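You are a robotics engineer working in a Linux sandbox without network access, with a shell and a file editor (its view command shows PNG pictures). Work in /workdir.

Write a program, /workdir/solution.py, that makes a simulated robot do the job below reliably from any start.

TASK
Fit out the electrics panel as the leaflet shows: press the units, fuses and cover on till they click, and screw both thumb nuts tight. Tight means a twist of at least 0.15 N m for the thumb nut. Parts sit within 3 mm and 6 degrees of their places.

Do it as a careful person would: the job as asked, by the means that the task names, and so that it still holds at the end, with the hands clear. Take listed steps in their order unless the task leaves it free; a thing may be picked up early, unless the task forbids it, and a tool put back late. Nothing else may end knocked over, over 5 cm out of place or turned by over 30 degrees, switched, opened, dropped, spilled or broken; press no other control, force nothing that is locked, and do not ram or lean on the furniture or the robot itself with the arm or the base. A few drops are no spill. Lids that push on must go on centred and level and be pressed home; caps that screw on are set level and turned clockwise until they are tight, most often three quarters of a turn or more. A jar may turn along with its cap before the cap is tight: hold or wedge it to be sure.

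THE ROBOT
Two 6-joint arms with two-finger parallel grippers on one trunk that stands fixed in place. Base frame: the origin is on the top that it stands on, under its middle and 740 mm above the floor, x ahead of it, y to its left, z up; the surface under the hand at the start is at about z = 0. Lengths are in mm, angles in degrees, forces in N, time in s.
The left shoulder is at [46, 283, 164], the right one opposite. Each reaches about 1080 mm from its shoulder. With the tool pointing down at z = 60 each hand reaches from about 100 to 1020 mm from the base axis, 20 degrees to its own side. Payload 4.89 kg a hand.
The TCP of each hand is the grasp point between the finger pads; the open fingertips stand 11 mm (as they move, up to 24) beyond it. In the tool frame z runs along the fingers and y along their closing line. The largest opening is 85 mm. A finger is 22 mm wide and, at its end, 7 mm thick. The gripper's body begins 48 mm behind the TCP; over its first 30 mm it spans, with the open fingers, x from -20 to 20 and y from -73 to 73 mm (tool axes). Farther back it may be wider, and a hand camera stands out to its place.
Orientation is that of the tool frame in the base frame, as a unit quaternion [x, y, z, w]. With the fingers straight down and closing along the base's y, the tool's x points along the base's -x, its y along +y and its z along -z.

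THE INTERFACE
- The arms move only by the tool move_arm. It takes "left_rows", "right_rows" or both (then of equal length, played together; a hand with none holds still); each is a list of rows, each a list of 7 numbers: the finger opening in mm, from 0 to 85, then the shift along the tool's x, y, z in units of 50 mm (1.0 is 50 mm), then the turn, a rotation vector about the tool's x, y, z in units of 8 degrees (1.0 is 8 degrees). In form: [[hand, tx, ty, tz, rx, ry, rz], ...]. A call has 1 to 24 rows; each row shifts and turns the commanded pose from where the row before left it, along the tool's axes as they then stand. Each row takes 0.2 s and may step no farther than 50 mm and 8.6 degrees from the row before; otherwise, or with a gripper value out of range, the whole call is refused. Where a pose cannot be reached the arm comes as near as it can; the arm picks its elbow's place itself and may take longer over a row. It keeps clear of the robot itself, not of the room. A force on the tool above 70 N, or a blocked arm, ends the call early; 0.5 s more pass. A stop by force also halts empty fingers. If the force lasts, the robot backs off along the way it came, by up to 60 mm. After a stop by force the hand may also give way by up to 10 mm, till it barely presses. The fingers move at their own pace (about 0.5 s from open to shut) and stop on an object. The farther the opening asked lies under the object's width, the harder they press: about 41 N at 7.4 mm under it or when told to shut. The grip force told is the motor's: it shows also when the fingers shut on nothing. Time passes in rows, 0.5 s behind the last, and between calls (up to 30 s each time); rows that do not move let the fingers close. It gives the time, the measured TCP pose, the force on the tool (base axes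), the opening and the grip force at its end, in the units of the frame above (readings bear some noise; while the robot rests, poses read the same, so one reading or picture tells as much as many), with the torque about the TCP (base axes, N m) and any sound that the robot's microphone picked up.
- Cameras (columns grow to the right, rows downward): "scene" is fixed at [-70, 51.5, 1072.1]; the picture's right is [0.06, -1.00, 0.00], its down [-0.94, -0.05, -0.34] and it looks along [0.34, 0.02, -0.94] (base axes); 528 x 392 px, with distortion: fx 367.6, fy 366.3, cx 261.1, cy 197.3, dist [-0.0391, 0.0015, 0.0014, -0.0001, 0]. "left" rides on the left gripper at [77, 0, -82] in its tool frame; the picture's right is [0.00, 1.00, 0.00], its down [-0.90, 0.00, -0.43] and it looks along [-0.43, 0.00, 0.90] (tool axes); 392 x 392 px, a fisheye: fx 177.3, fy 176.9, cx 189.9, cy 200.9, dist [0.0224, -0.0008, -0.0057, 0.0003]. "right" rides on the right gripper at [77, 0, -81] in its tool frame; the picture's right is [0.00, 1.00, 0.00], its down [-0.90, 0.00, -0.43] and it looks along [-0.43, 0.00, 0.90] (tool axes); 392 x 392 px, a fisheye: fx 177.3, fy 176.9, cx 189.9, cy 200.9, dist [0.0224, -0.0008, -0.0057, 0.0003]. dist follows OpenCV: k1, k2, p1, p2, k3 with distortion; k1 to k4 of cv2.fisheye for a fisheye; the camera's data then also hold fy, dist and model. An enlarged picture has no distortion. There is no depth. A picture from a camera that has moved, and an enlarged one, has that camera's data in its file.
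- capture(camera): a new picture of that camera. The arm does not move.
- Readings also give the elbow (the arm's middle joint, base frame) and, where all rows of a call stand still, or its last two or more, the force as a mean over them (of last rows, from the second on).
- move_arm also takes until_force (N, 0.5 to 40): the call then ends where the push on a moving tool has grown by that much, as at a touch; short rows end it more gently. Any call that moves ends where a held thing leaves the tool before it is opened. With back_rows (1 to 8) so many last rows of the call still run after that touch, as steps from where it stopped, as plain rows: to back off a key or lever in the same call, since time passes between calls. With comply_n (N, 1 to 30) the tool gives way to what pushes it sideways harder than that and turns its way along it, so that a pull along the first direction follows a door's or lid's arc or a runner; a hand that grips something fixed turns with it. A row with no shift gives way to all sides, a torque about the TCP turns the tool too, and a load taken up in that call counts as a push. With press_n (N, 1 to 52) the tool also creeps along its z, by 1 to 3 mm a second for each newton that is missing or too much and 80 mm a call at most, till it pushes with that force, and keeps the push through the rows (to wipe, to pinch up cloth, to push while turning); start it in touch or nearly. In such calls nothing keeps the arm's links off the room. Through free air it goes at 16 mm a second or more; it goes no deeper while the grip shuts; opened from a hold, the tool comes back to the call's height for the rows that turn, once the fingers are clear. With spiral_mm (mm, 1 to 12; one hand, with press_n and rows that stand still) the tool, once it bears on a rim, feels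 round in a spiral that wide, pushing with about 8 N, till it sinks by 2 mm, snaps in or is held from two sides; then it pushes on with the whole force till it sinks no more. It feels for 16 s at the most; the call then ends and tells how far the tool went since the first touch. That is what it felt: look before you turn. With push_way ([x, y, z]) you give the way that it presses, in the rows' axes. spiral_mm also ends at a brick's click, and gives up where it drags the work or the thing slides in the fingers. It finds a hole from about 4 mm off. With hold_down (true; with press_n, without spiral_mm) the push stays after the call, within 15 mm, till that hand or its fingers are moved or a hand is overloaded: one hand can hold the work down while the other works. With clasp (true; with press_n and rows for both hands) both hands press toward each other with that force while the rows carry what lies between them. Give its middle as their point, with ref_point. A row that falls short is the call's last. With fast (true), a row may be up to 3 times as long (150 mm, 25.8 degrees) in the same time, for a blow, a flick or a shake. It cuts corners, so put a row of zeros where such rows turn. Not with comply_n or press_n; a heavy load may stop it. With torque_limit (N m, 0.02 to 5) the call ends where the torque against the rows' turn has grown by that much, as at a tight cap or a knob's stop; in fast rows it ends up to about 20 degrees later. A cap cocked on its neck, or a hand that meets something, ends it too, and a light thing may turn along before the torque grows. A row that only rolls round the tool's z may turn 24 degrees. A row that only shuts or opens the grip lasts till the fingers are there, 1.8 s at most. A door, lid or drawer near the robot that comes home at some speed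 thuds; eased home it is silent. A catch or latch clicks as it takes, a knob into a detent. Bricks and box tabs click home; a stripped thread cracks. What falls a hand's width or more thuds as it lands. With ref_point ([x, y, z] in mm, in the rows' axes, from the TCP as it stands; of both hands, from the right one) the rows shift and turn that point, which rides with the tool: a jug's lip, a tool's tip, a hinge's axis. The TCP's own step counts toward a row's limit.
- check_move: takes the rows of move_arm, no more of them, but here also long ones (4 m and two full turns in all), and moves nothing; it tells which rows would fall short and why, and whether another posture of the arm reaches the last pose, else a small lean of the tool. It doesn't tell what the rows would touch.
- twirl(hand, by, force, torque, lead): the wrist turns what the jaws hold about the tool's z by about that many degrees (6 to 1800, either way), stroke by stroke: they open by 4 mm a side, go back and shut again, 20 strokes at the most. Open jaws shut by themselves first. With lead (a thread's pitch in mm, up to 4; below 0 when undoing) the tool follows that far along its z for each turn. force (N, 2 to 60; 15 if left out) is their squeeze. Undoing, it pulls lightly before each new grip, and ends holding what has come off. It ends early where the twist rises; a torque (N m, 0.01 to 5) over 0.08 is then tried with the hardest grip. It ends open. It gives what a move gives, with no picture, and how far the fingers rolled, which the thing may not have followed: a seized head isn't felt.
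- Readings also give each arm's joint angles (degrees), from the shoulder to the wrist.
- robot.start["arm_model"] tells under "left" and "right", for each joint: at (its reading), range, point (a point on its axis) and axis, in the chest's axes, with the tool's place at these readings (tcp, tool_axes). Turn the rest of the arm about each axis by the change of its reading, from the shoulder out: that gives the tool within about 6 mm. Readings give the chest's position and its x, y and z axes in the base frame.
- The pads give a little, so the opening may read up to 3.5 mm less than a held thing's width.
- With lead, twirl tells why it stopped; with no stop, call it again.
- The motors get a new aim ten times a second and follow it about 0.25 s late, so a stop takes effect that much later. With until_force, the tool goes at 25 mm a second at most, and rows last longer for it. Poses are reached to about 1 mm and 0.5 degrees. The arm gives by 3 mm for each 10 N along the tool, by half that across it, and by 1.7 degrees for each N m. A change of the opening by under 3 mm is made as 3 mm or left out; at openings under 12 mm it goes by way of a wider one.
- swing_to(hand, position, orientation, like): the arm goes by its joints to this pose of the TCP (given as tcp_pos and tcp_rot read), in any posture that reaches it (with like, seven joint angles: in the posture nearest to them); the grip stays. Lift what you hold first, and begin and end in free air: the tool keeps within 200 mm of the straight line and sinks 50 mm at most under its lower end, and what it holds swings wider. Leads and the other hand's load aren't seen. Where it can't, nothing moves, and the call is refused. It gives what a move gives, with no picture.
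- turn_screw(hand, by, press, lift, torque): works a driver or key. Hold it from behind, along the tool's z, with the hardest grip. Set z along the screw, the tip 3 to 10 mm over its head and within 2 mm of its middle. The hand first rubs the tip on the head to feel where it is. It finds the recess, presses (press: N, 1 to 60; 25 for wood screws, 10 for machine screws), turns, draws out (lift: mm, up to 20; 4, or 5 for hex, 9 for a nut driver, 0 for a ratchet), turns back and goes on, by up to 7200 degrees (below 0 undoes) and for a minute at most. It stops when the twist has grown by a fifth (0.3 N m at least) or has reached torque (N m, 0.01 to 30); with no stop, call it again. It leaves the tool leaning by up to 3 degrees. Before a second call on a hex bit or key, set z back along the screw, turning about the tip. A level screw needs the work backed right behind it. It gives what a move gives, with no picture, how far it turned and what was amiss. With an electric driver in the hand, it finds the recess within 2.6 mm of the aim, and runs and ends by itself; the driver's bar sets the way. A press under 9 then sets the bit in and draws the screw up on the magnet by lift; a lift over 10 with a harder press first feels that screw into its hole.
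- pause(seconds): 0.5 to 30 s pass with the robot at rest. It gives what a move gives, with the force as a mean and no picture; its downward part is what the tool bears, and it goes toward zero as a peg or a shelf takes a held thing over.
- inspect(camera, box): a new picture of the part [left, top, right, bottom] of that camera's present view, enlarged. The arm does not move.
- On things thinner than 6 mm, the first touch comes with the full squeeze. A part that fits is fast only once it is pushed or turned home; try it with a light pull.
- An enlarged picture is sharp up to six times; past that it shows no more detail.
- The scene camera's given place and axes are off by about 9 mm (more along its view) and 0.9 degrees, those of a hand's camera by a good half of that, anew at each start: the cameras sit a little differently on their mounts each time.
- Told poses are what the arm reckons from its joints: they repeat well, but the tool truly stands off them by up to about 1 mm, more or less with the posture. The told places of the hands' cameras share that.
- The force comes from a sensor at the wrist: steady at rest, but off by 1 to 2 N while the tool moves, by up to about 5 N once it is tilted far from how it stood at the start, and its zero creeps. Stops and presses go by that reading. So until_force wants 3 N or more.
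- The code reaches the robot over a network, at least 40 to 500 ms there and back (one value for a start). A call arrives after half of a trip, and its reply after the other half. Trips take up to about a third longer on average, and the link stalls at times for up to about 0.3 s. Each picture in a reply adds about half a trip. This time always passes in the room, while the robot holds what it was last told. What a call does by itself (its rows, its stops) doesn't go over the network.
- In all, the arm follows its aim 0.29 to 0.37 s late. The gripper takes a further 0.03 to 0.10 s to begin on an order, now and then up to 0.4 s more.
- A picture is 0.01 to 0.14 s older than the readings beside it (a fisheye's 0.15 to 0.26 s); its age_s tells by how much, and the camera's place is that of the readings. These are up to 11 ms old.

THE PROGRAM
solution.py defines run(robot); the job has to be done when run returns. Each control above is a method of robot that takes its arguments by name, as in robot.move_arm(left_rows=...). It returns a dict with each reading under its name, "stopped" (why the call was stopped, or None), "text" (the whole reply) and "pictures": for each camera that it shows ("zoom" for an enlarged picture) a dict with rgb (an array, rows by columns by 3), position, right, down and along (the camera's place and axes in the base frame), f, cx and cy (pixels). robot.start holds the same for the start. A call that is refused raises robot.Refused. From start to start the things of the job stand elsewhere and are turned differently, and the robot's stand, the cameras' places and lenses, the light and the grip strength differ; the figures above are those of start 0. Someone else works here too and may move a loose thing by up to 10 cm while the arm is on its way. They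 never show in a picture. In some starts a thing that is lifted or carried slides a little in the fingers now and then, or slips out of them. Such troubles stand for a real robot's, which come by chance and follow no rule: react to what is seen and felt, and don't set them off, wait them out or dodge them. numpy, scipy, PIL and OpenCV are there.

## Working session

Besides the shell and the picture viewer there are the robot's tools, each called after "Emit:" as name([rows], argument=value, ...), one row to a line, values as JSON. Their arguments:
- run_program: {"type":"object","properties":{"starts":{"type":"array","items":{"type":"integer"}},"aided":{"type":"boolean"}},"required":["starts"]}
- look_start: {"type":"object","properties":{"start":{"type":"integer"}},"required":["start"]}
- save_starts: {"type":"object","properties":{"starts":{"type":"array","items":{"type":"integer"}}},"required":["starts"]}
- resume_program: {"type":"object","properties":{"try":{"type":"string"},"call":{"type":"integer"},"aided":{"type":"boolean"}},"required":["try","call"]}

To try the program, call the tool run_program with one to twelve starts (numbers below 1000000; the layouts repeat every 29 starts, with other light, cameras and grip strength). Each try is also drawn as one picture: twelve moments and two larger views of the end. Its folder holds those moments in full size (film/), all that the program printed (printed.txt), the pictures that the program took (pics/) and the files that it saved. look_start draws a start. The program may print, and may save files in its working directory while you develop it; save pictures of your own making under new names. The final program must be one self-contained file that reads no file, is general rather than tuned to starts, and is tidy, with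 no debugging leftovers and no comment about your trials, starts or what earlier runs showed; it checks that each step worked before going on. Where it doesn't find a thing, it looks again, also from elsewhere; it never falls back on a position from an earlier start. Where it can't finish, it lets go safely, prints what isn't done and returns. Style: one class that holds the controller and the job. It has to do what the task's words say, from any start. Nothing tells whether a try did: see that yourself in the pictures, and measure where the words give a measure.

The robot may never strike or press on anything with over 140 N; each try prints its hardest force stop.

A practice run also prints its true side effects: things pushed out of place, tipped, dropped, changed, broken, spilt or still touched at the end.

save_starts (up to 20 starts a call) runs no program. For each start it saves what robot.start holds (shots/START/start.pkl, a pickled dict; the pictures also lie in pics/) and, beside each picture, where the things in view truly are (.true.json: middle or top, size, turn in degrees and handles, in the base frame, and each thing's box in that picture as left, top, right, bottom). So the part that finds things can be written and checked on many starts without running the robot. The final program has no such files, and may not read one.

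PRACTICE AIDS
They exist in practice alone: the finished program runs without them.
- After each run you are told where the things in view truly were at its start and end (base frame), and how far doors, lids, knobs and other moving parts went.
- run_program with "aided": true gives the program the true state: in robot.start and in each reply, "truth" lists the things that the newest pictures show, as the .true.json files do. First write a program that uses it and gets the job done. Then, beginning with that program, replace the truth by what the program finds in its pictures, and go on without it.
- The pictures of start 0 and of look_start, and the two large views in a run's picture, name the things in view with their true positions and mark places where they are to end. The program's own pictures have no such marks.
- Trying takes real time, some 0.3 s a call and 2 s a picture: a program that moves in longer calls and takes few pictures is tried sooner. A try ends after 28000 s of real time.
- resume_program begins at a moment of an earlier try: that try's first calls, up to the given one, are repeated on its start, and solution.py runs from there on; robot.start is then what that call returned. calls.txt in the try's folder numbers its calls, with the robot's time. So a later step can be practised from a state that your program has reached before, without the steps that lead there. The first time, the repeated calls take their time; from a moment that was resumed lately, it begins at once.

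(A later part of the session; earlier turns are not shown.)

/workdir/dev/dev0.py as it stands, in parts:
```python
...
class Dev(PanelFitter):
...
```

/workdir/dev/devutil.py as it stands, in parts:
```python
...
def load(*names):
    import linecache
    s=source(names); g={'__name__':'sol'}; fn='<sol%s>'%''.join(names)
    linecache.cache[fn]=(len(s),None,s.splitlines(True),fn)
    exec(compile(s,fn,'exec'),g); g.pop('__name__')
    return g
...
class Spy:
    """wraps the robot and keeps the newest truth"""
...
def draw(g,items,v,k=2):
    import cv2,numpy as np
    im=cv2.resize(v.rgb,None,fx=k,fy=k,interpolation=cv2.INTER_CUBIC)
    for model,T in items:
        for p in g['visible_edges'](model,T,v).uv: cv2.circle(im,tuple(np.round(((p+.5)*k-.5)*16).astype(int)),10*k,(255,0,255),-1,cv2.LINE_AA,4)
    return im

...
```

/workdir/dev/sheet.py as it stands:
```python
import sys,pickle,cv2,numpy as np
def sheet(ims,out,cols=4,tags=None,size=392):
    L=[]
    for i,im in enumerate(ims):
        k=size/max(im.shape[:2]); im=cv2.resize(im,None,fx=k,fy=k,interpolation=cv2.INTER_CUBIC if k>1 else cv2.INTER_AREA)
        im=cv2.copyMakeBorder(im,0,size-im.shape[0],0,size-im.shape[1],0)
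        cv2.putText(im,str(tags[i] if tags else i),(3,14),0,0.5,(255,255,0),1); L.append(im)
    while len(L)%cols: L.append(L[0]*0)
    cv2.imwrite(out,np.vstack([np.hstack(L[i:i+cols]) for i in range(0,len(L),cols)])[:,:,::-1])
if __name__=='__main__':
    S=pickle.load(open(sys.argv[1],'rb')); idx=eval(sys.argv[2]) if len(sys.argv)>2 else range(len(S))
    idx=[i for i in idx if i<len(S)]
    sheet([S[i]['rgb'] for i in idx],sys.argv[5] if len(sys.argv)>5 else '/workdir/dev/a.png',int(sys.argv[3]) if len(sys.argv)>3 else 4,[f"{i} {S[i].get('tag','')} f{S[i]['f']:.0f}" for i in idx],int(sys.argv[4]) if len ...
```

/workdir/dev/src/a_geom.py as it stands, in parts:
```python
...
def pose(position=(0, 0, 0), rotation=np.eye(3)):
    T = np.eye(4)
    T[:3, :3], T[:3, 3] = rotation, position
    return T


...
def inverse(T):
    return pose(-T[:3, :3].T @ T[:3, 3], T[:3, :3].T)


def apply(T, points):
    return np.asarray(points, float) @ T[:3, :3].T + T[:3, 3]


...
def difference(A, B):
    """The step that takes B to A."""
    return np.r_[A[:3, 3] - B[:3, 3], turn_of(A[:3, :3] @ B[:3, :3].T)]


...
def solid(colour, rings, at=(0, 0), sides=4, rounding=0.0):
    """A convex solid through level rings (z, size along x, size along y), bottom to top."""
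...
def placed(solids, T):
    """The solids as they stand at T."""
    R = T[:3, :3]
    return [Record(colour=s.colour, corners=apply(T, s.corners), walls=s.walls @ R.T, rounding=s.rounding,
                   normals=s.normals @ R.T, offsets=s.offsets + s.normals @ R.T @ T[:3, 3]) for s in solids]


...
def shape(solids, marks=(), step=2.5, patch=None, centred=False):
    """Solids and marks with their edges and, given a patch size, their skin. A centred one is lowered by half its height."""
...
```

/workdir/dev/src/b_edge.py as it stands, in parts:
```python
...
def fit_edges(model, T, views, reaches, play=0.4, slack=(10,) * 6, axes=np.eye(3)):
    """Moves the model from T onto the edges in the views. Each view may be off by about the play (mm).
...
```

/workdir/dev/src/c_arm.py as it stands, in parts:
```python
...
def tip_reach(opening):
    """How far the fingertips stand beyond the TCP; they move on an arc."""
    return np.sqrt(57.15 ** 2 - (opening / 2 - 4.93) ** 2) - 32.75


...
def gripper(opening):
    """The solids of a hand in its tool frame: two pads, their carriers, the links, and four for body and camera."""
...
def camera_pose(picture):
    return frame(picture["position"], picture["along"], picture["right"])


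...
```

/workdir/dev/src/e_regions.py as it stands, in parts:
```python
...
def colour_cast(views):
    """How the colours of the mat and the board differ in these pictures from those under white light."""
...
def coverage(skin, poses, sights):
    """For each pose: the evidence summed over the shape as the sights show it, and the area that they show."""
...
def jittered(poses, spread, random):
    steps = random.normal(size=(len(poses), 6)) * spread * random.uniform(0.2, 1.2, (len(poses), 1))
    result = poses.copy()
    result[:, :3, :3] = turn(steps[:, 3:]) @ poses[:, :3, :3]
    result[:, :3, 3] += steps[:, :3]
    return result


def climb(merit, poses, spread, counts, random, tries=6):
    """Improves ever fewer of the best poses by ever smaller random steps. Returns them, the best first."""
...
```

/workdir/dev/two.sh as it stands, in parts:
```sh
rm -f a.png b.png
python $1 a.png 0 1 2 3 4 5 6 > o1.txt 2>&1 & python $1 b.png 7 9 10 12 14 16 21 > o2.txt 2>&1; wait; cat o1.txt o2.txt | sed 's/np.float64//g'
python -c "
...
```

Emit:
run_program(starts=[3,7,15,17,19,23,24,25], aided=true)

```text
start 3: the program crashed; ended at 45 s after 40 calls; force stops 0; side effects: none; picture: runs/020_start3/film.png
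truly, at the start (base frame, mm): bike battery middle [434.0, 143.0, 58.0], turned 134.0 degrees; battery clamp bar middle [348.0, 117.0, 26.0], turned -90.0 degrees; thumb nut middle [248.0, 237.0, 11.0], turned -174.0 degrees; thumb nut middle [142.0, 236.0, 7.0], turned -25.0 degrees; red blade fuse middle [226.0, -34.0, 15.0], turned 29.0 degrees; blue blade fuse middle [290.0, 139.0, 15.0], turned -23.0 degrees; yellow blade fuse middle [217.0, -199.0, 15.0], turned 91.0 degrees; green blade fuse middle [166.0, 91.0, 3.0], turned -85.0 degrees; fuse cover middle [233.0, -410.0, 25.0], turned -90.0 degrees; ignition unit middle [438.0, -370.0, 39.0], turned -90.0 degrees; finned regulator middle [514.0, -437.0, 21.0], turned 153.0 degrees; starter relay middle [377.0, -397.0, 26.0], turned -91.0 degrees; flasher can middle [349.0, -509.0, 27.0], turned -163.0 degrees; electrics leaflet middle [617.0, -162.0, 133.0], turned -90.0 degrees; electrics panel middle [363.0, -145.0, 76.0], turned -90.0 degrees; electrics board middle [343.0, -145.0, 11.0], turned -90.0 degrees
truly, at the end (base frame, mm): bike battery middle [434.0, 143.0, 58.0], turned 134.0 degrees; battery clamp bar middle [348.0, 117.0, 26.0], turned -90.0 degrees; thumb nut middle [248.0, 237.0, 11.0], turned -174.0 degrees; thumb nut middle [142.0, 236.0, 7.0], turned -25.0 degrees; red blade fuse middle [226.0, -34.0, 15.0], turned 29.0 degrees; blue blade fuse middle [290.0, 139.0, 15.0], turned -23.0 degrees; yellow blade fuse middle [217.0, -199.0, 15.0], turned 91.0 degrees; green blade fuse middle [166.0, 91.0, 3.0], turned -85.0 degrees; fuse cover middle [233.0, -410.0, 25.0], turned -90.0 degrees; ignition unit middle [438.0, -370.0, 39.0], turned -90.0 degrees; finned regulator middle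 [514.0, -437.0, 21.0], turned 153.0 degrees; starter relay middle [377.0, -397.0, 26.0], turned -91.0 degrees; flasher can middle [349.0, -509.0, 27.0], turned -163.0 degrees; electrics panel middle [363.0, -145.0, 76.0], turned -90.0 degrees; electrics board middle [343.0, -145.0, 11.0], turned -90.0 degrees; electrics leaflet middle [617.0, -162.0, 133.0], turned -90.0 degrees
Traceback (most recent call last):
  File "solution.py", line 4, in run
    j=make(robot); j.cheat(); j.save('cal')
                   ~~~~~~~^^
  File "/workdir/dev/dev0.py", line 37, in cheat
    cal[h]=s.panel_views(h,P); s.calibrate(h,P,cal[h]); s.say(h,difference(s.panel[h],P).round(2).tolist())
                               ~~~~~~~~~~~^^^^^^^^^^^^
RuntimeError: the right camera did not make out the panel

start 7: the program ran to its end; ended at 79 s after 66 calls; force stops 0; side effects: none; picture: runs/020_start7/film.png
truly, at the start (base frame, mm): bike battery middle [446.0, 296.0, 58.0], turned 37.0 degrees; battery clamp bar middle [348.0, 267.0, 26.0], turned -90.0 degrees; thumb nut middle [179.0, 367.0, 11.0], turned -98.0 degrees; thumb nut middle [158.0, 272.0, 7.0], turned -111.0 degrees; red blade fuse middle [138.0, 211.0, 3.0], turned 140.0 degrees; blue blade fuse middle [250.0, 187.0, 15.0], turned -156.0 degrees; yellow blade fuse middle [242.0, 51.0, 15.0], turned -42.0 degrees; green blade fuse middle [175.0, -5.0, 3.0], turned -36.0 degrees; fuse cover middle [176.0, -148.0, 23.0], turned 19.0 degrees; ignition unit middle [393.0, -245.0, 24.0], turned 104.0 degrees; finned regulator middle [432.0, -377.0, 21.0], turned 132.0 degrees; starter relay middle [469.0, -220.0, 26.0], turned -66.0 degrees; flasher can middle [334.0, -347.0, 29.0], turned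 -90.0 degrees; electrics leaflet middle [625.0, -30.0, 133.0], turned -88.0 degrees; electrics panel middle [363.0, 5.0, 76.0], turned -90.0 degrees
truly, at the end (base frame, mm): bike battery middle [446.0, 296.0, 58.0], turned 37.0 degrees; battery clamp bar middle [348.0, 267.0, 26.0], turned -90.0 degrees; thumb nut middle [179.0, 367.0, 11.0], turned -98.0 degrees; thumb nut middle [158.0, 272.0, 7.0], turned -111.0 degrees; red blade fuse middle [138.0, 211.0, 3.0], turned 140.0 degrees; blue blade fuse middle [250.0, 187.0, 15.0], turned -156.0 degrees; yellow blade fuse middle [242.0, 51.0, 15.0], turned -42.0 degrees; green blade fuse middle [175.0, -5.0, 3.0], turned -36.0 degrees; fuse cover middle [176.0, -148.0, 23.0], turned 19.0 degrees; ignition unit middle [393.0, -245.0, 24.0], turned 104.0 degrees; finned regulator middle [432.0, -377.0, 21.0], turned 132.0 degrees; starter relay middle [469.0, -220.0, 26.0], turned -66.0 degrees; flasher can middle [334.0, -347.0, 29.0], turned -90.0 degrees; electrics panel middle [363.0, 5.0, 76.0], turned -90.0 degrees; electrics board middle [343.0, 5.0, 11.0], turned -90.0 degrees; electrics leaflet middle [625.0, -30.0, 133.0], turned -88.0 degrees

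start 15: the program ran to its end; ended at 83 s after 66 calls; force stops 0; side effects: none; picture: runs/020_start15/film.png
truly, at the start (base frame, mm): bike battery middle [452.0, 281.0, 58.0], turned 129.0 degrees; battery clamp bar middle [348.0, 217.0, 26.0], turned -90.0 degrees; thumb nut middle [157.0, 262.0, 7.0], turned -100.0 degrees; thumb nut middle [211.0, -89.0, 19.0], turned 108.0 degrees; red blade fuse middle [155.0, 210.0, 3.0], turned 72.0 degrees; blue blade fuse middle [211.0, 67.0, 15.0], turned -59.0 degrees; yellow blade fuse middle [183.0, 142.0, 9.0], turned -172.0 degrees; green blade fuse middle [134.0, -68.0, 3.0], turned -116.0 degrees; fuse cover middle [233.0, -310.0, 25.0], turned -90.0 degrees; ignition unit middle [394.0, -245.0, 24.0], turned -73.0 degrees; finned regulator middle [425.0, -408.0, 25.0], turned 84.0 degrees; starter relay middle [479.0, -313.0, 26.0], turned -122.0 degrees; flasher can middle [406.0, -344.0, 27.0], turned 6.0 degrees; electrics leaflet middle [632.0, -41.0, 133.0], turned -91.0 degrees; electrics panel middle [363.0, -45.0, 76.0], turned -90.0 degrees; electrics board middle [343.0, -45.0, 11.0], turned -90.0 degrees
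truly, at the end (base frame, mm): bike battery middle [452.0, 281.0, 58.0], turned 129.0 degrees; battery clamp bar middle [348.0, 217.0, 26.0], turned -90.0 degrees; thumb nut middle [157.0, 262.0, 7.0], turned -100.0 degrees; thumb nut middle [211.0, -89.0, 19.0], turned 108.0 degrees; red blade fuse middle [155.0, 210.0, 3.0], turned 72.0 degrees; blue blade fuse middle [211.0, 67.0, 15.0], turned -59.0 degrees; yellow blade fuse middle [183.0, 142.0, 9.0], turned -172.0 degrees; green blade fuse middle [134.0, -68.0, 3.0], turned -116.0 degrees; fuse cover middle [233.0, -310.0, 25.0], turned -90.0 degrees; ignition unit middle [394.0, -245.0, 24.0], turned -73.0 degrees; finned regulator middle [425.0, -408.0, 25.0], turned 84.0 degrees; starter relay middle [479.0, -313.0, 26.0], turned -122.0 degrees; flasher can middle [406.0, -344.0, 27.0], turned 6.0 degrees; electrics panel middle [363.0, -45.0, 76.0], turned -90.0 degrees; electrics board middle [343.0, -45.0, 11.0], turned -90.0 degrees; electrics leaflet middle [632.0, -41.0, 133.0], turned -91.0 degrees

start 17: the program ran to its end; ended at 103 s after 66 calls; force stops 0; side effects: none; picture: runs/020_start17/film.png
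truly, at the start (base frame, mm): bike battery middle [414.0, 229.0, 58.0], turned 83.0 degrees; battery clamp bar middle [348.0, 217.0, 26.0], turned -90.0 degrees; thumb nut middle [263.0, 146.0, 19.0], turned -146.0 degrees; thumb nut middle [230.0, -19.0, 19.0], turned -92.0 degrees; red blade fuse middle [257.0, 228.0, 15.0], turned 26.0 degrees; blue blade fuse middle [167.0, 242.0, 3.0], turned 89.0 degrees; yellow blade fuse middle [210.0, -136.0, 15.0], turned -127.0 degrees; green blade fuse middle [192.0, 167.0, 15.0], turned -180.0 degrees; fuse cover middle [222.0, -247.0, 25.0], turned 8.0 degrees; ignition unit middle [399.0, -234.0, 24.0], turned 67.0 degrees; finned regulator middle [394.0, -380.0, 25.0], turned -113.0 degrees; starter relay middle [471.0, -296.0, 26.0], turned -128.0 degrees; flasher can middle [386.0, -502.0, 15.0], turned -139.0 degrees; electrics leaflet middle [625.0, -4.0, 133.0], turned -91.0 degrees; electrics panel middle [363.0, -45.0, 76.0], turned -90.0 degrees; electrics board middle [343.0, -45.0, 11.0], turned -90.0 degrees
truly, at the end (base frame, mm): bike battery middle [414.0, 229.0, 58.0], turned 83.0 degrees; battery clamp bar middle [348.0, 217.0, 26.0], turned -90.0 degrees; thumb nut middle [263.0, 146.0, 19.0], turned -146.0 degrees; thumb nut middle [230.0, -19.0, 19.0], turned -92.0 degrees; red blade fuse middle [257.0, 228.0, 15.0], turned 26.0 degrees; blue blade fuse middle [167.0, 242.0, 3.0], turned 89.0 degrees; yellow blade fuse middle [210.0, -136.0, 15.0], turned -127.0 degrees; green blade fuse middle [192.0, 167.0, 15.0], turned -180.0 degrees; fuse cover middle [222.0, -247.0, 25.0], turned 8.0 degrees; ignition unit middle [399.0, -234.0, 24.0], turned 67.0 degrees; finned regulator middle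 [394.0, -380.0, 25.0], turned -113.0 degrees; starter relay middle [471.0, -296.0, 26.0], turned -128.0 degrees; flasher can middle [386.0, -502.0, 15.0], turned -139.0 degrees; electrics panel middle [363.0, -45.0, 76.0], turned -90.0 degrees; electrics board middle [343.0, -45.0, 11.0], turned -90.0 degrees; electrics leaflet middle [625.0, -4.0, 133.0], turned -91.0 degrees

start 19: the program ran to its end; ended at 106 s after 65 calls; force stops 0; side effects: none; picture: runs/020_start19/film.png
truly, at the start (base frame, mm): bike battery middle [520.0, 380.0, 54.0], turned 28.0 degrees; battery clamp bar middle [348.0, 317.0, 26.0], turned -90.0 degrees; thumb nut middle [229.0, 456.0, 7.0], turned -97.0 degrees; thumb nut middle [139.0, 185.0, 7.0], turned 25.0 degrees; red blade fuse middle [147.0, 59.0, 3.0], turned 69.0 degrees; blue blade fuse middle [188.0, 231.0, 15.0], turned -157.0 degrees; yellow blade fuse middle [123.0, 262.0, 3.0], turned -110.0 degrees; green blade fuse middle [151.0, 259.0, 3.0], turned 89.0 degrees; fuse cover middle [233.0, -210.0, 25.0], turned -90.0 degrees; ignition unit middle [404.0, -164.0, 29.0], turned 98.0 degrees; finned regulator middle [438.0, -265.0, 35.0], turned -90.0 degrees; starter relay middle [483.0, -189.0, 26.0], turned -123.0 degrees; flasher can middle [334.0, -419.0, 15.0], turned -86.0 degrees; electrics leaflet middle [618.0, 55.0, 133.0], turned -90.0 degrees; electrics panel middle [363.0, 55.0, 76.0], turned -90.0 degrees; blue work shirt middle [340.0, 599.0, 48.0], its own corners (two of the hem, then the upper outer ends) [[329.0, 693.0, 8.0], [359.0, 589.0, 6.0], [208.0, 676.0, 16.0], [398.0, 670.0, 5.0]], the middle of its top edge [309.0, 487.0, 8.0], 12% lying open
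truly, at the end (base frame, mm): bike battery middle [520.0, 380.0, 54.0], turned 28.0 degrees; battery clamp bar middle [348.0, 317.0, 26.0], turned -90.0 degrees; thumb nut middle [229.0, 456.0, 7.0], turned -97.0 degrees; thumb nut middle [139.0, 185.0, 7.0], turned 25.0 degrees; red blade fuse middle [147.0, 59.0, 3.0], turned 69.0 degrees; blue blade fuse middle [188.0, 231.0, 15.0], turned -157.0 degrees; yellow blade fuse middle [123.0, 262.0, 3.0], turned -110.0 degrees; green blade fuse middle [151.0, 259.0, 3.0], turned 89.0 degrees; fuse cover middle [233.0, -210.0, 25.0], turned -90.0 degrees; ignition unit middle [404.0, -164.0, 29.0], turned 98.0 degrees; finned regulator middle [438.0, -265.0, 35.0], turned -90.0 degrees; starter relay middle [483.0, -189.0, 26.0], turned -123.0 degrees; flasher can middle [334.0, -419.0, 15.0], turned -86.0 degrees; electrics panel middle [363.0, 55.0, 76.0], turned -90.0 degrees; electrics board middle [343.0, 55.0, 11.0], turned -90.0 degrees; electrics leaflet middle [618.0, 55.0, 133.0], turned -90.0 degrees

start 23: the program crashed; ended at 48 s after 40 calls; force stops 0; side effects: none; picture: runs/020_start23/film.png
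truly, at the start (base frame, mm): bike battery middle [456.0, 150.0, 58.0], turned -163.0 degrees; battery clamp bar middle [348.0, 117.0, 26.0], turned -90.0 degrees; thumb nut middle [155.0, 243.0, 7.0], turned 10.0 degrees; thumb nut middle [158.0, 100.0, 7.0], turned -37.0 degrees; red blade fuse middle [200.0, -80.0, 15.0], turned -121.0 degrees; blue blade fuse middle [170.0, 151.0, 3.0], turned -179.0 degrees; yellow blade fuse middle [206.0, -159.0, 15.0], turned -38.0 degrees; green blade fuse middle [107.0, -54.0, 3.0], turned -159.0 degrees; fuse cover middle [226.0, -354.0, 25.0], turned 3.0 degrees; ignition unit middle [485.0, -369.0, 24.0], turned 69.0 degrees; finned regulator middle [338.0, -525.0, 22.0], turned -34.0 degrees; starter relay middle [377.0, -339.0, 26.0], turned 18.0 degrees; flasher can middle [349.0, -431.0, 28.0], turned 90.0 degrees; electrics leaflet middle [634.0, -137.0, 133.0], turned -89.0 degrees; electrics panel middle [363.0, -145.0, 76.0], turned -90.0 degrees; electrics board middle [343.0, -145.0, 11.0], turned -90.0 degrees
truly, at the end (base frame, mm): bike battery middle [456.0, 150.0, 58.0], turned -163.0 degrees; battery clamp bar middle [348.0, 117.0, 26.0], turned -90.0 degrees; thumb nut middle [155.0, 243.0, 7.0], turned 10.0 degrees; thumb nut middle [158.0, 100.0, 7.0], turned -37.0 degrees; red blade fuse middle [200.0, -80.0, 15.0], turned -121.0 degrees; blue blade fuse middle [170.0, 151.0, 3.0], turned -179.0 degrees; yellow blade fuse middle [206.0, -159.0, 15.0], turned -38.0 degrees; green blade fuse middle [107.0, -54.0, 3.0], turned -159.0 degrees; fuse cover middle [226.0, -354.0, 25.0], turned 3.0 degrees; ignition unit middle [485.0, -369.0, 24.0], turned 69.0 degrees; finned regulator middle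 [338.0, -525.0, 22.0], turned -34.0 degrees; starter relay middle [377.0, -339.0, 26.0], turned 18.0 degrees; flasher can middle [349.0, -431.0, 28.0], turned 90.0 degrees; electrics panel middle [363.0, -145.0, 76.0], turned -90.0 degrees; electrics board middle [343.0, -145.0, 11.0], turned -90.0 degrees; electrics leaflet middle [634.0, -137.0, 133.0], turned -89.0 degrees
Traceback (most recent call last):
  File "solution.py", line 4, in run
    j=make(robot); j.cheat(); j.save('cal')
                   ~~~~~~~^^
  File "/workdir/dev/dev0.py", line 37, in cheat
    cal[h]=s.panel_views(h,P); s.calibrate(h,P,cal[h]); s.say(h,difference(s.panel[h],P).round(2).tolist())
                               ~~~~~~~~~~~^^^^^^^^^^^^
RuntimeError: the right camera did not make out the panel

start 24: the program crashed; ended at 42 s after 40 calls; force stops 0; side effects: none; picture: runs/020_start24/film.png
truly, at the start (base frame, mm): bike battery middle [474.0, 262.0, 58.0], turned -162.0 degrees; battery clamp bar middle [348.0, 217.0, 26.0], turned -90.0 degrees; thumb nut middle [199.0, -10.0, 19.0], turned -46.0 degrees; thumb nut middle [172.0, 320.0, 7.0], turned 31.0 degrees; red blade fuse middle [137.0, -28.0, 3.0], turned 69.0 degrees; blue blade fuse middle [173.0, 230.0, 10.0], turned 169.0 degrees; yellow blade fuse middle [176.0, -92.0, 3.0], turned 2.0 degrees; green blade fuse middle [191.0, 282.0, 15.0], turned -170.0 degrees; fuse cover middle [233.0, -310.0, 25.0], turned -90.0 degrees; ignition unit middle [359.0, -320.0, 24.0], turned -14.0 degrees; finned regulator middle [483.0, -368.0, 25.0], turned 79.0 degrees; starter relay middle [312.0, -230.0, 26.0], turned 47.0 degrees; flasher can middle [325.0, -395.0, 27.0], turned 150.0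 degrees; electrics leaflet middle [630.0, -46.0, 133.0], turned -89.0 degrees; electrics panel middle [363.0, -45.0, 76.0], turned -90.0 degrees; electrics board middle [343.0, -45.0, 11.0], turned -90.0 degrees
truly, at the end (base frame, mm): bike battery middle [474.0, 262.0, 58.0], turned -162.0 degrees; battery clamp bar middle [348.0, 217.0, 26.0], turned -90.0 degrees; thumb nut middle [199.0, -10.0, 19.0], turned -46.0 degrees; thumb nut middle [172.0, 320.0, 7.0], turned 31.0 degrees; red blade fuse middle [137.0, -28.0, 3.0], turned 69.0 degrees; blue blade fuse middle [173.0, 230.0, 10.0], turned 169.0 degrees; yellow blade fuse middle [176.0, -92.0, 3.0], turned 2.0 degrees; green blade fuse middle [191.0, 282.0, 15.0], turned -170.0 degrees; fuse cover middle [233.0, -310.0, 25.0], turned -90.0 degrees; ignition unit middle [359.0, -320.0, 24.0], turned -14.0 degrees; finned regulator middle [483.0, -368.0, 25.0], turned 79.0 degrees; starter relay middle [312.0, -230.0, 26.0], turned 47.0 degrees; flasher can middle [325.0, -395.0, 27.0], turned 150.0 degrees; electrics panel middle [363.0, -45.0, 76.0], turned -90.0 degrees; electrics board middle [343.0, -45.0, 11.0], turned -90.0 degrees; electrics leaflet middle [630.0, -46.0, 133.0], turned -89.0 degrees
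Traceback (most recent call last):
  File "solution.py", line 4, in run
    j=make(robot); j.cheat(); j.save('cal')
                   ~~~~~~~^^
  File "/workdir/dev/dev0.py", line 37, in cheat
    cal[h]=s.panel_views(h,P); s.calibrate(h,P,cal[h]); s.say(h,difference(s.panel[h],P).round(2).tolist())
                               ~~~~~~~~~~~^^^^^^^^^^^^
RuntimeError: the right camera did not make out the panel

start 25: the program crashed; ended at 81 s after 60 calls; force stops 0; side effects: none; picture: runs/020_start25/film.png
truly, at the start (base frame, mm): bike battery middle [449.0, 293.0, 58.0], turned -40.0 degrees; battery clamp bar middle [348.0, 317.0, 26.0], turned -90.0 degrees; thumb nut middle [172.0, 324.0, 11.0], turned -89.0 degrees; thumb nut middle [132.0, 211.0, 7.0], turned 34.0 degrees; red blade fuse middle [165.0, 381.0, 3.0], turned 155.0 degrees; blue blade fuse middle [199.0, 63.0, 15.0], turned -144.0 degrees; yellow blade fuse middle [127.0, 182.0, 3.0], turned 128.0 degrees; green blade fuse middle [191.0, 256.0, 15.0], turned -154.0 degrees; fuse cover middle [233.0, -210.0, 25.0], turned -90.0 degrees; ignition unit middle [391.0, -185.0, 29.0], turned 116.0 degrees; finned regulator middle [444.0, -233.0, 34.0], turned 164.0 degrees; starter relay middle [469.0, -170.0, 26.0], turned 81.0 degrees; flasher can middle [468.0, -384.0, 15.0], turned 122.0 degrees; electrics leaflet middle [618.0, 55.0, 133.0], turned -90.0 degrees; electrics panel middle [363.0, 55.0, 76.0], turned -90.0 degrees; electrics board middle [343.0, 55.0, 11.0], turned -90.0 degrees
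truly, at the end (base frame, mm): bike battery middle [449.0, 293.0, 58.0], turned -40.0 degrees; battery clamp bar middle [348.0, 317.0, 26.0], turned -90.0 degrees; thumb nut middle [172.0, 324.0, 11.0], turned -89.0 degrees; thumb nut middle [132.0, 211.0, 7.0], turned 34.0 degrees; red blade fuse middle [165.0, 381.0, 3.0], turned 155.0 degrees; blue blade fuse middle [199.0, 63.0, 15.0], turned -144.0 degrees; yellow blade fuse middle [127.0, 182.0, 3.0], turned 128.0 degrees; green blade fuse middle [191.0, 256.0, 15.0], turned -154.0 degrees; fuse cover middle [233.0, -210.0, 25.0], turned -90.0 degrees; ignition unit middle [391.0, -185.0, 29.0], turned 116.0 degrees; finned regulator middle [444.0, -233.0, 34.0], turned 164.0 degrees; starter relay middle [469.0, -170.0, 26.0], turned 81.0 degrees; flasher can middle [468.0, -384.0, 15.0], turned 122.0 degrees; electrics panel middle [363.0, 55.0, 76.0], turned -90.0 degrees; electrics board middle [343.0, 55.0, 11.0], turned -90.0 degrees; electrics leaflet middle [618.0, 55.0, 133.0], turned -90.0 degrees
Traceback (most recent call last):
  File "solution.py", line 4, in run
    j=make(robot); j.cheat(); j.save('cal')
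                   ~~~~~~~^^
  File "/workdir/dev/dev0.py", line 37, in cheat
    cal[h]=s.panel_views(h,P); s.calibrate(h,P,cal[h]); s.say(h,difference(s.panel[h],P).round(2).tolist())
                               ~~~~~~~~~~~^^^^^^^^^^^^
RuntimeError: the left camera did not make out the panel
```

```bash
cd /workdir/dev; cat ../runs/020_start3/pics/035_zoom.json | head -c 600; echo; ls ../runs/020_start3/pics | grep png | tr '\n' ' '; cat >> dev0.py <<'E'
class Replay:
    """serves the recorded pictures of a run, by call number"""
    Refused=Exception
    def __init__(s,run):
        s.dir=glob.glob(f'/workdir/runs/{run}')[0]; s.n=int(s.dir.split('start')[-1]); s.start=pickle.load(open(f'/workdir/shots/{s.n}/start.pkl','rb'))
    def view(s,j,k,hand,opening=85):
        p=json.load(open(f'{s.dir}/pics/{k:03d}_zoom.json')); p=p.get('camera',p) if 'f' not in p else p
        tool=camera_pose(p)@inverse(j.told_mount[hand])
        return Record(rgb=cv2.imread(f'{s.dir}/pics/{k:03d}_zoom.png')[:,:,::-1].copy(),f=p['f'],centre=np.array([p['cx'],p['cy']]),hand=hand,tool=tool,camera=tool@j.mount[hand],tones={},screens=placed(gripper(opening)[:-1],tool),arms=(np.zeros((1,3)),np.zeros(1)))
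    def calls(s): return sorted(int(f[-12:-9]) for f in glob.glob(s.dir+'/pics/*_zoom.png'))
E
python - <<'E'
from dev0 import *
from sheet import sheet
ims=[];tags=[]
for n,py in((3,-145),(24,-45)):
    r=Replay(f'020_start{n}'); j=Dev(Spy(r)); C=r.calls()
    V=[r.view(j,k,'left' if i<6 else 'right') for i,k in enumerate(C[:24])]
    j.cast={h:colour_cast([v for v in V[:16] if v.hand==h]) for h in HANDS}
    panel=pose((363,py,0))
    for views in zip(V[16::2],V[17::2]):
            sights = [s for view, spot in zip(views, PANEL_SPOTS) for s in j.sights([view], apply(panel, spot), 105, 1.5, size=144)]
            poses = jittered(panel[None].repeat(300, 0), (8, 8, 8, 0.2, 0.2, 1.5), j.random)
            poses, m = climb(lambda some: coverage(PANEL.skin, some, sights)[0], poses, (2.5, 2.5, 4, 0.3, 0.3, 0.8),(12, 8, 6, 4, 4, 3, 3, 3), j.random)
            T, borne = fit_edges(PANEL, poses[0], views, (2.5, 2, 1.5, 1, 1, 0.8), play=0.05, slack=(30,) * 6)
            print(n,len(sights),difference(poses[0],panel),m[0].round(),difference(T,panel),round(borne,2),[v.f for v in views])
            ims.append(draw(G,[(PANEL,T)],views[0]))
sheet(ims,'a.png',4,size=390)
E
```

```text
{"position": [341.7, -180.4, 299.5], "right": [0.9665, 0.2567, 0.001], "down": [0.2314, -0.8735, 0.4283], "along": [0.1109, -0.4138, -0.9036], "f": 479.5, "cx": 174.3, "cy": 351.0, "age_s": 0.218}
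000_left.png 000_right.png 000_scene.png 003_zoom.png 004_zoom.png 007_zoom.png 008_zoom.png 010_zoom.png 011_zoom.png 015_zoom.png 016_zoom.png 018_zoom.png 019_zoom.png 021_zoom.png 022_zoom.png 025_zoom.png 026_zoom.png 031_zoom.png 032_zoom.png 035_zoom.png 036_zoom.png 038_zoom.png 039_zoom.png 042_zoom.png 043_zoom.png 045_zoom.png 046_zoom.png 3 2 [-0.2  9.2 13.1  0.4 -0.  -0.2] 11141.0 [-0.   9.2 12.9  0.4 -0.  -0.3] 0.35 [479.5, 91.4]
3 2 [-7.   3.  11.1  0.  -0.3 -0.7] 13442.0 [-7.8  4.3 12.3  0.1  0.3 -0.5] 0.74 [487.1, 481.1]
3 2 [-5.4 -3.7 10.2  0.1 -0.1 -0.5] 10165.0 [-6.  -4.5 12.3 -0.3  0.4 -0.5] 0.73 [483.4, 545.1]
3 2 [ 1.2 -8.  15.5  0.3 -0.7 -0.4] 21525.0 [ 0.3 -8.3 13.  -0.3 -0.2 -0.5] 0.37 [91.4, 464.9]
24 2 [ 6.7  5.9  2.6  0.4 -0.3 -0.1] 13992.0 [ 6.8  5.7  3.8  0.  -0.4 -0.2] 0.39 [476.7, 91.4]
24 2 [-1.7  7.   1.2 -0.2 -0.2 -0.4] 12951.0 [-2.   8.7  2.9  0.6 -0.3 -0.3] 0.77 [487.1, 480.6]
24 2 [-7.8  3.1  1.3 -0.3  0.3 -0.7] 11425.0 [-8.6  2.4  4.6  0.4  0.4 -0.3] 0.76 [485.0, 541.1]
24 2 [-6.1 -6.2  4.9  0.2 -0.7 -0.6] 20060.0 [-7.7 -5.7  3.2  0.2  0.6 -0.3] 0.4 [91.4, 465.3]
```

View /workdir/dev/a.png

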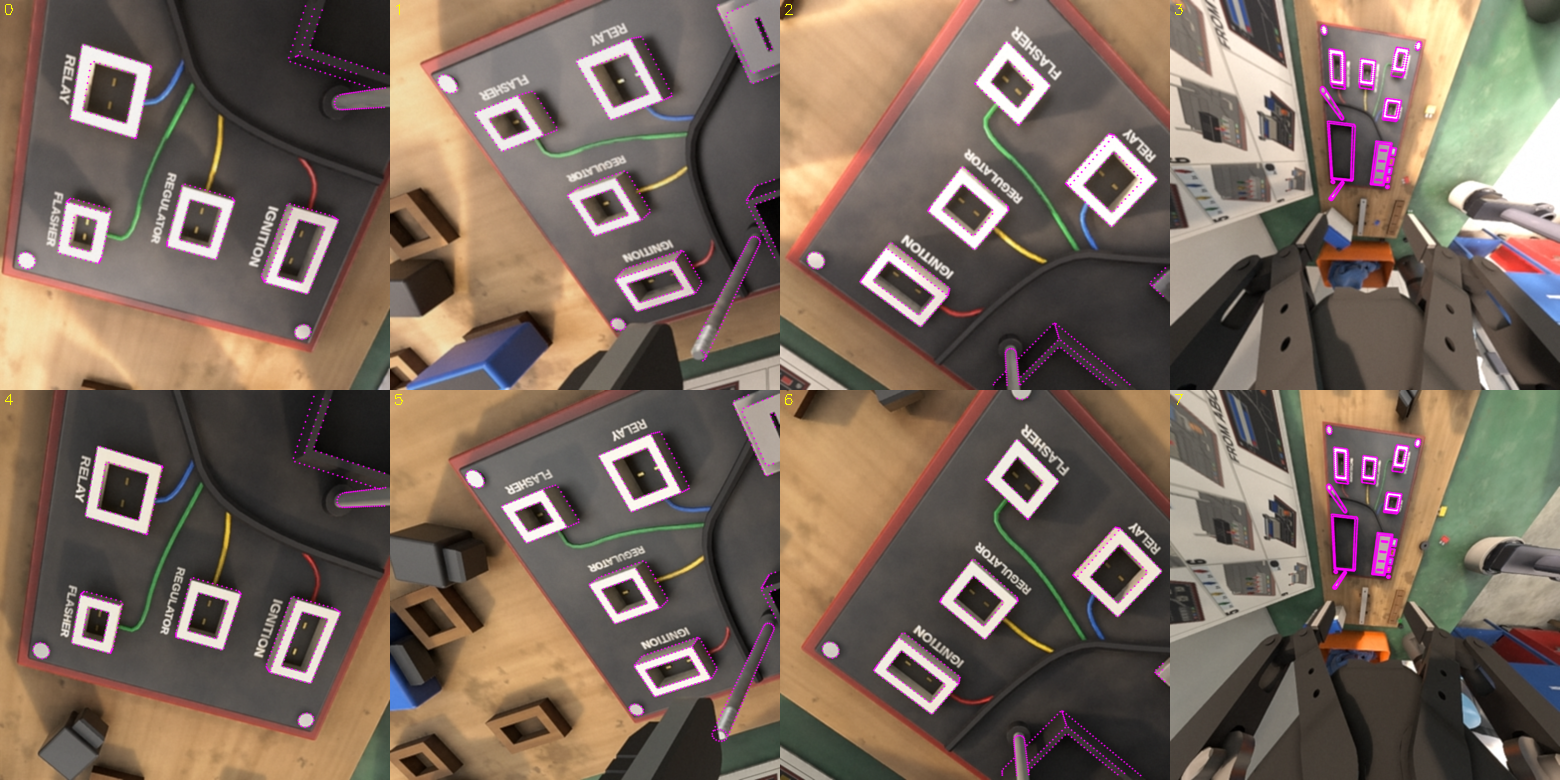

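```bash
cd /workdir/dev; python - <<'E'
from dev0 import *
from sheet import sheet
A=[]
for f in glob.glob('/workdir/runs/0[12]*/pics/*_zoom.json'):
    p=json.load(open(f))
    if p['f']>92:
        c=np.array([[0,0],[392,0],[0,392],[392,392]])-[p['cx'],p['cy']]
        A.append((np.degrees(np.arctan(np.linalg.norm(c,axis=1).max()/p['f'])),np.degrees(np.arctan(np.abs(c).max()/p['f'])),p['f']))
A=np.array(A); print(len(A),np.sort(A[:,0])[-8:],np.sort(A[:,1])[-8:],np.sort(A[:,2])[:5])
ims=[]
for n in (7,15):
    D=pickle.load(open(f'/workdir/data2/{n}.pkl','rb'))
    for h in HANDS:
        v=D['pads'][h][h=='left']; m=shape(gripper(v.opening)[:2],step=1.5); v.screens=[]; ims.append(draw(G,[(m,v.tool)],v)); print(v.opening,v.f)
sheet(ims[:2],'a.png',2,size=780)
E
```

```text
1212 [71.7 71.7 71.7 71.7 71.8 71.8 71.8 71.8] [65. 65. 65. 65. 65. 65. 65. 65.] [168.5 179.5 183.7 183.7 183.7]
20.4 503.8
45.2 452.4
20.5 510.0
45.2 497.8
```

View /workdir/dev/a.png

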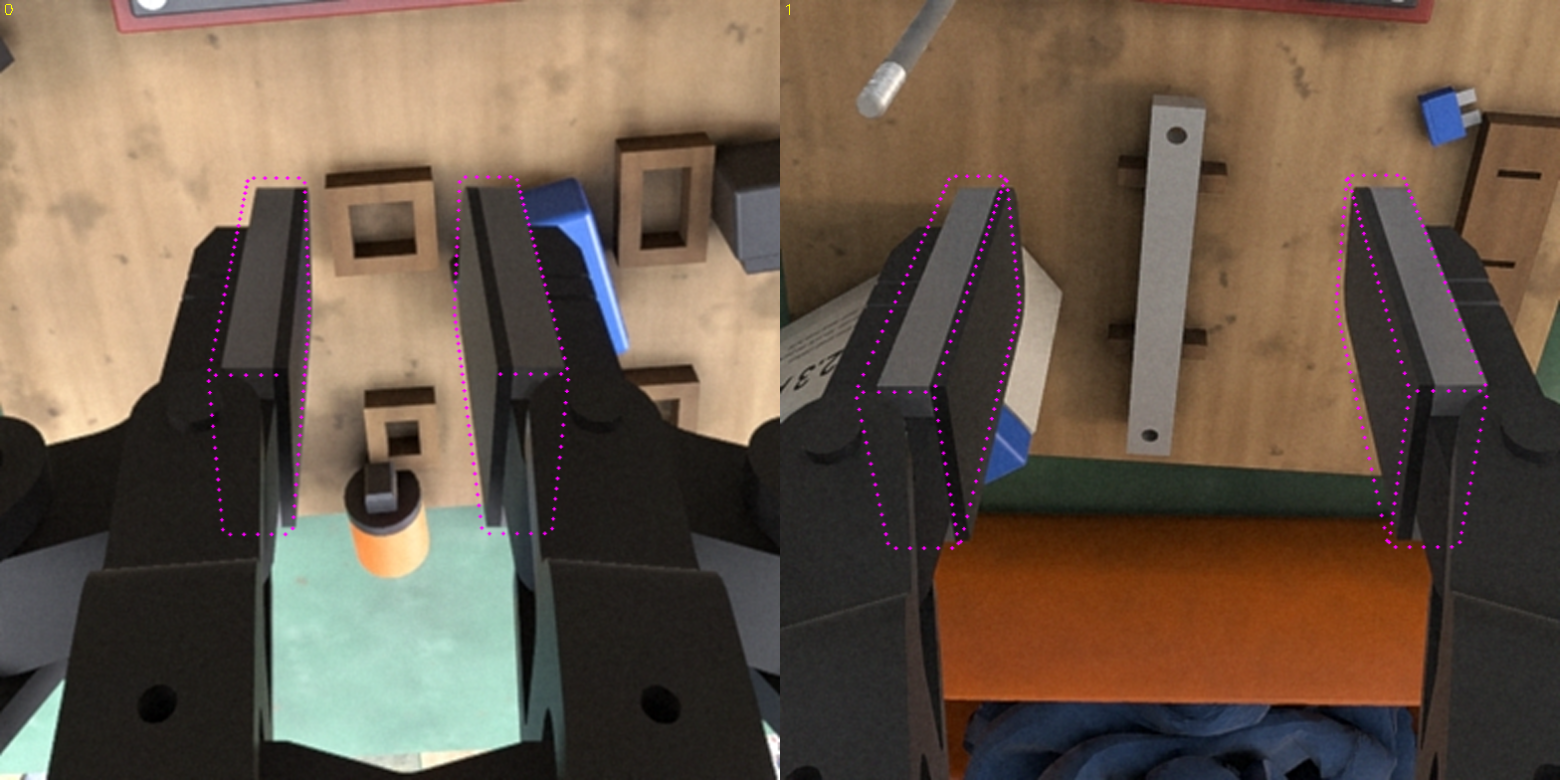

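```bash
cd /workdir/dev; cat > t_pad.py <<'E'
from dev0 import *
from sheet import sheet
def pads(opening,r=4,t=7.4,rub=1.3,L=37.5,w=22,o=0):
    inner,tip=opening/2+o,tip_reach(opening)
    def layer(c,a,b,s): return solid(c,[(tip-z,x,b-a) for z,x in((L,w),(r,w),(0.3*r,w-0.6*r),(0,w-2*r))],(0,s*(inner+(a+b)/2)))
    return shape([layer(c,a,b,s) for s in(1,-1) for c,a,b in(('dark',0,rub),('light',rub,t))]+[box('dark',(16,10),(tip-46,tip-L+1),(0,s*(inner+7))) for s in ()],step=1.0)
V=[]
for n in (7,15,17,19):
    D=pickle.load(open(f'/workdir/data2/{n}.pkl','rb'))
    for h in HANDS:
        for v in D['pads'][h]: v.screens=placed(gripper(v.opening)[4:-1],v.tool); V.append(v)
def ev(show=False,**k):
    B=[];E=[];ims=[]
    for v in V:
        m=pads(v.opening,**k)
        T,b=fit_edges(m,v.tool,[v],(2,1.5,1,0.7,0.5,0.4),0.02,(3,3,3,.3,.3,.3),v.tool[:3,:3]); B.append(b); E.append(difference(inverse(v.tool)@T,np.eye(4))); ims.append(draw(G,[(m,T)],v))
    if show: print(np.array(E)); sheet(ims[1:3],'a.png',2,size=780)
    return np.mean(B),np.mean(E,0)
if __name__=='__main__':
  k=dict(r=4,t=7.4,rub=1.3,L=37.5,w=22,o=0)
  for it in range(2):
    for key,st in(('t',.2),('rub',.15),('r',.7),('o',.1),('L',.5)):
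        R=[(ev(**{**k,key:k[key]+d*st})[0],k[key]+d*st) for d in(-2,-1,0,1,2)]; k[key]=max(R)[1]; print(key,[(round(a,3),round(b,2)) for a,b in R])
  print(k,ev(True,**k))
E
python t_pad.py 2>&1 | sed 's/np.float64//g'
```

```text
t [((0.642), 7.0), ((0.635), 7.2), ((0.611), 7.4), ((0.608), 7.6), ((0.599), 7.8)]
rub [((0.47), 1.0), ((0.541), 1.15), ((0.642), 1.3), ((0.705), 1.45), ((0.67), 1.6)]
r [((0.666), 2.6), ((0.687), 3.3), ((0.705), 4.0), ((0.728), 4.7), ((0.724), 5.4)]
o [((0.664), -0.2), ((0.7), -0.1), ((0.728), 0.0), ((0.741), 0.1), ((0.751), 0.2)]
L [((0.693), 36.5), ((0.707), 37.0), ((0.751), 37.5), ((0.747), 38.0), ((0.716), 38.5)]
t [((0.833), 6.6), ((0.808), 6.8), ((0.751), 7.0), ((0.734), 7.2), ((0.712), 7.4)]
rub [((0.578), 1.15), ((0.72), 1.3), ((0.833), 1.45), ((0.789), 1.6), ((0.652), 1.75)]
r [((0.797), 3.3), ((0.822), 4.0), ((0.833), 4.7), ((0.803), 5.4), ((0.772), 6.1)]
o [((0.825), 0.0), ((0.844), 0.1), ((0.833), 0.2), ((0.819), 0.3), ((0.772), 0.4)]
L [((0.795), 36.5), ((0.824), 37.0), ((0.844), 37.5), ((0.819), 38.0), ((0.793), 38.5)]
[[ 0.6  0.5  0.4 -0.1 -0.1  0.1]
 [ 0.3  0.5  0.6 -0.  -0.   0.1]
 [-0.1  1.   0.8  0.1  0.   0.1]
 [ 0.3  1.   0.1  0.  -0.1 -0. ]
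 [-0.2 -0.5  0.4  0.  -0.2  0.1]
 [-0.9 -0.5  1.3  0.1 -0.   0.1]
 [-2.6 -0.6  3.4  0.1 -0.   0.4]
 [-0.1 -1.4  0.7 -0.1 -0.1  0.1]
 [ 0.2 -0.7 -0.1  0.2 -0.1  0.1]
 [-0.3 -0.7  0.2  0.2 -0.   0. ]
 [ 0.2 -0.7  0.6  0.1 -0.   0.1]
 [ 0.5 -0.7 -0.1  0.  -0.  -0. ]
 [ 0.1  0.1  0.5 -0.1 -0.1  0.1]
 [-0.   0.1  0.5 -0.1 -0.1  0.1]
 [-0.6  0.4  0.7 -0.   0.   0.2]
 [-0.   0.4 -0.4  0.  -0.1  0.2]]
{'r': 4.7, 't': 6.6, 'rub': 1.45, 'L': 37.5, 'w': 22, 'o': 0.1} ((0.8435628764476594), array([-0.2, -0.1,  0.6,  0. , -0.1,  0.1]))
```

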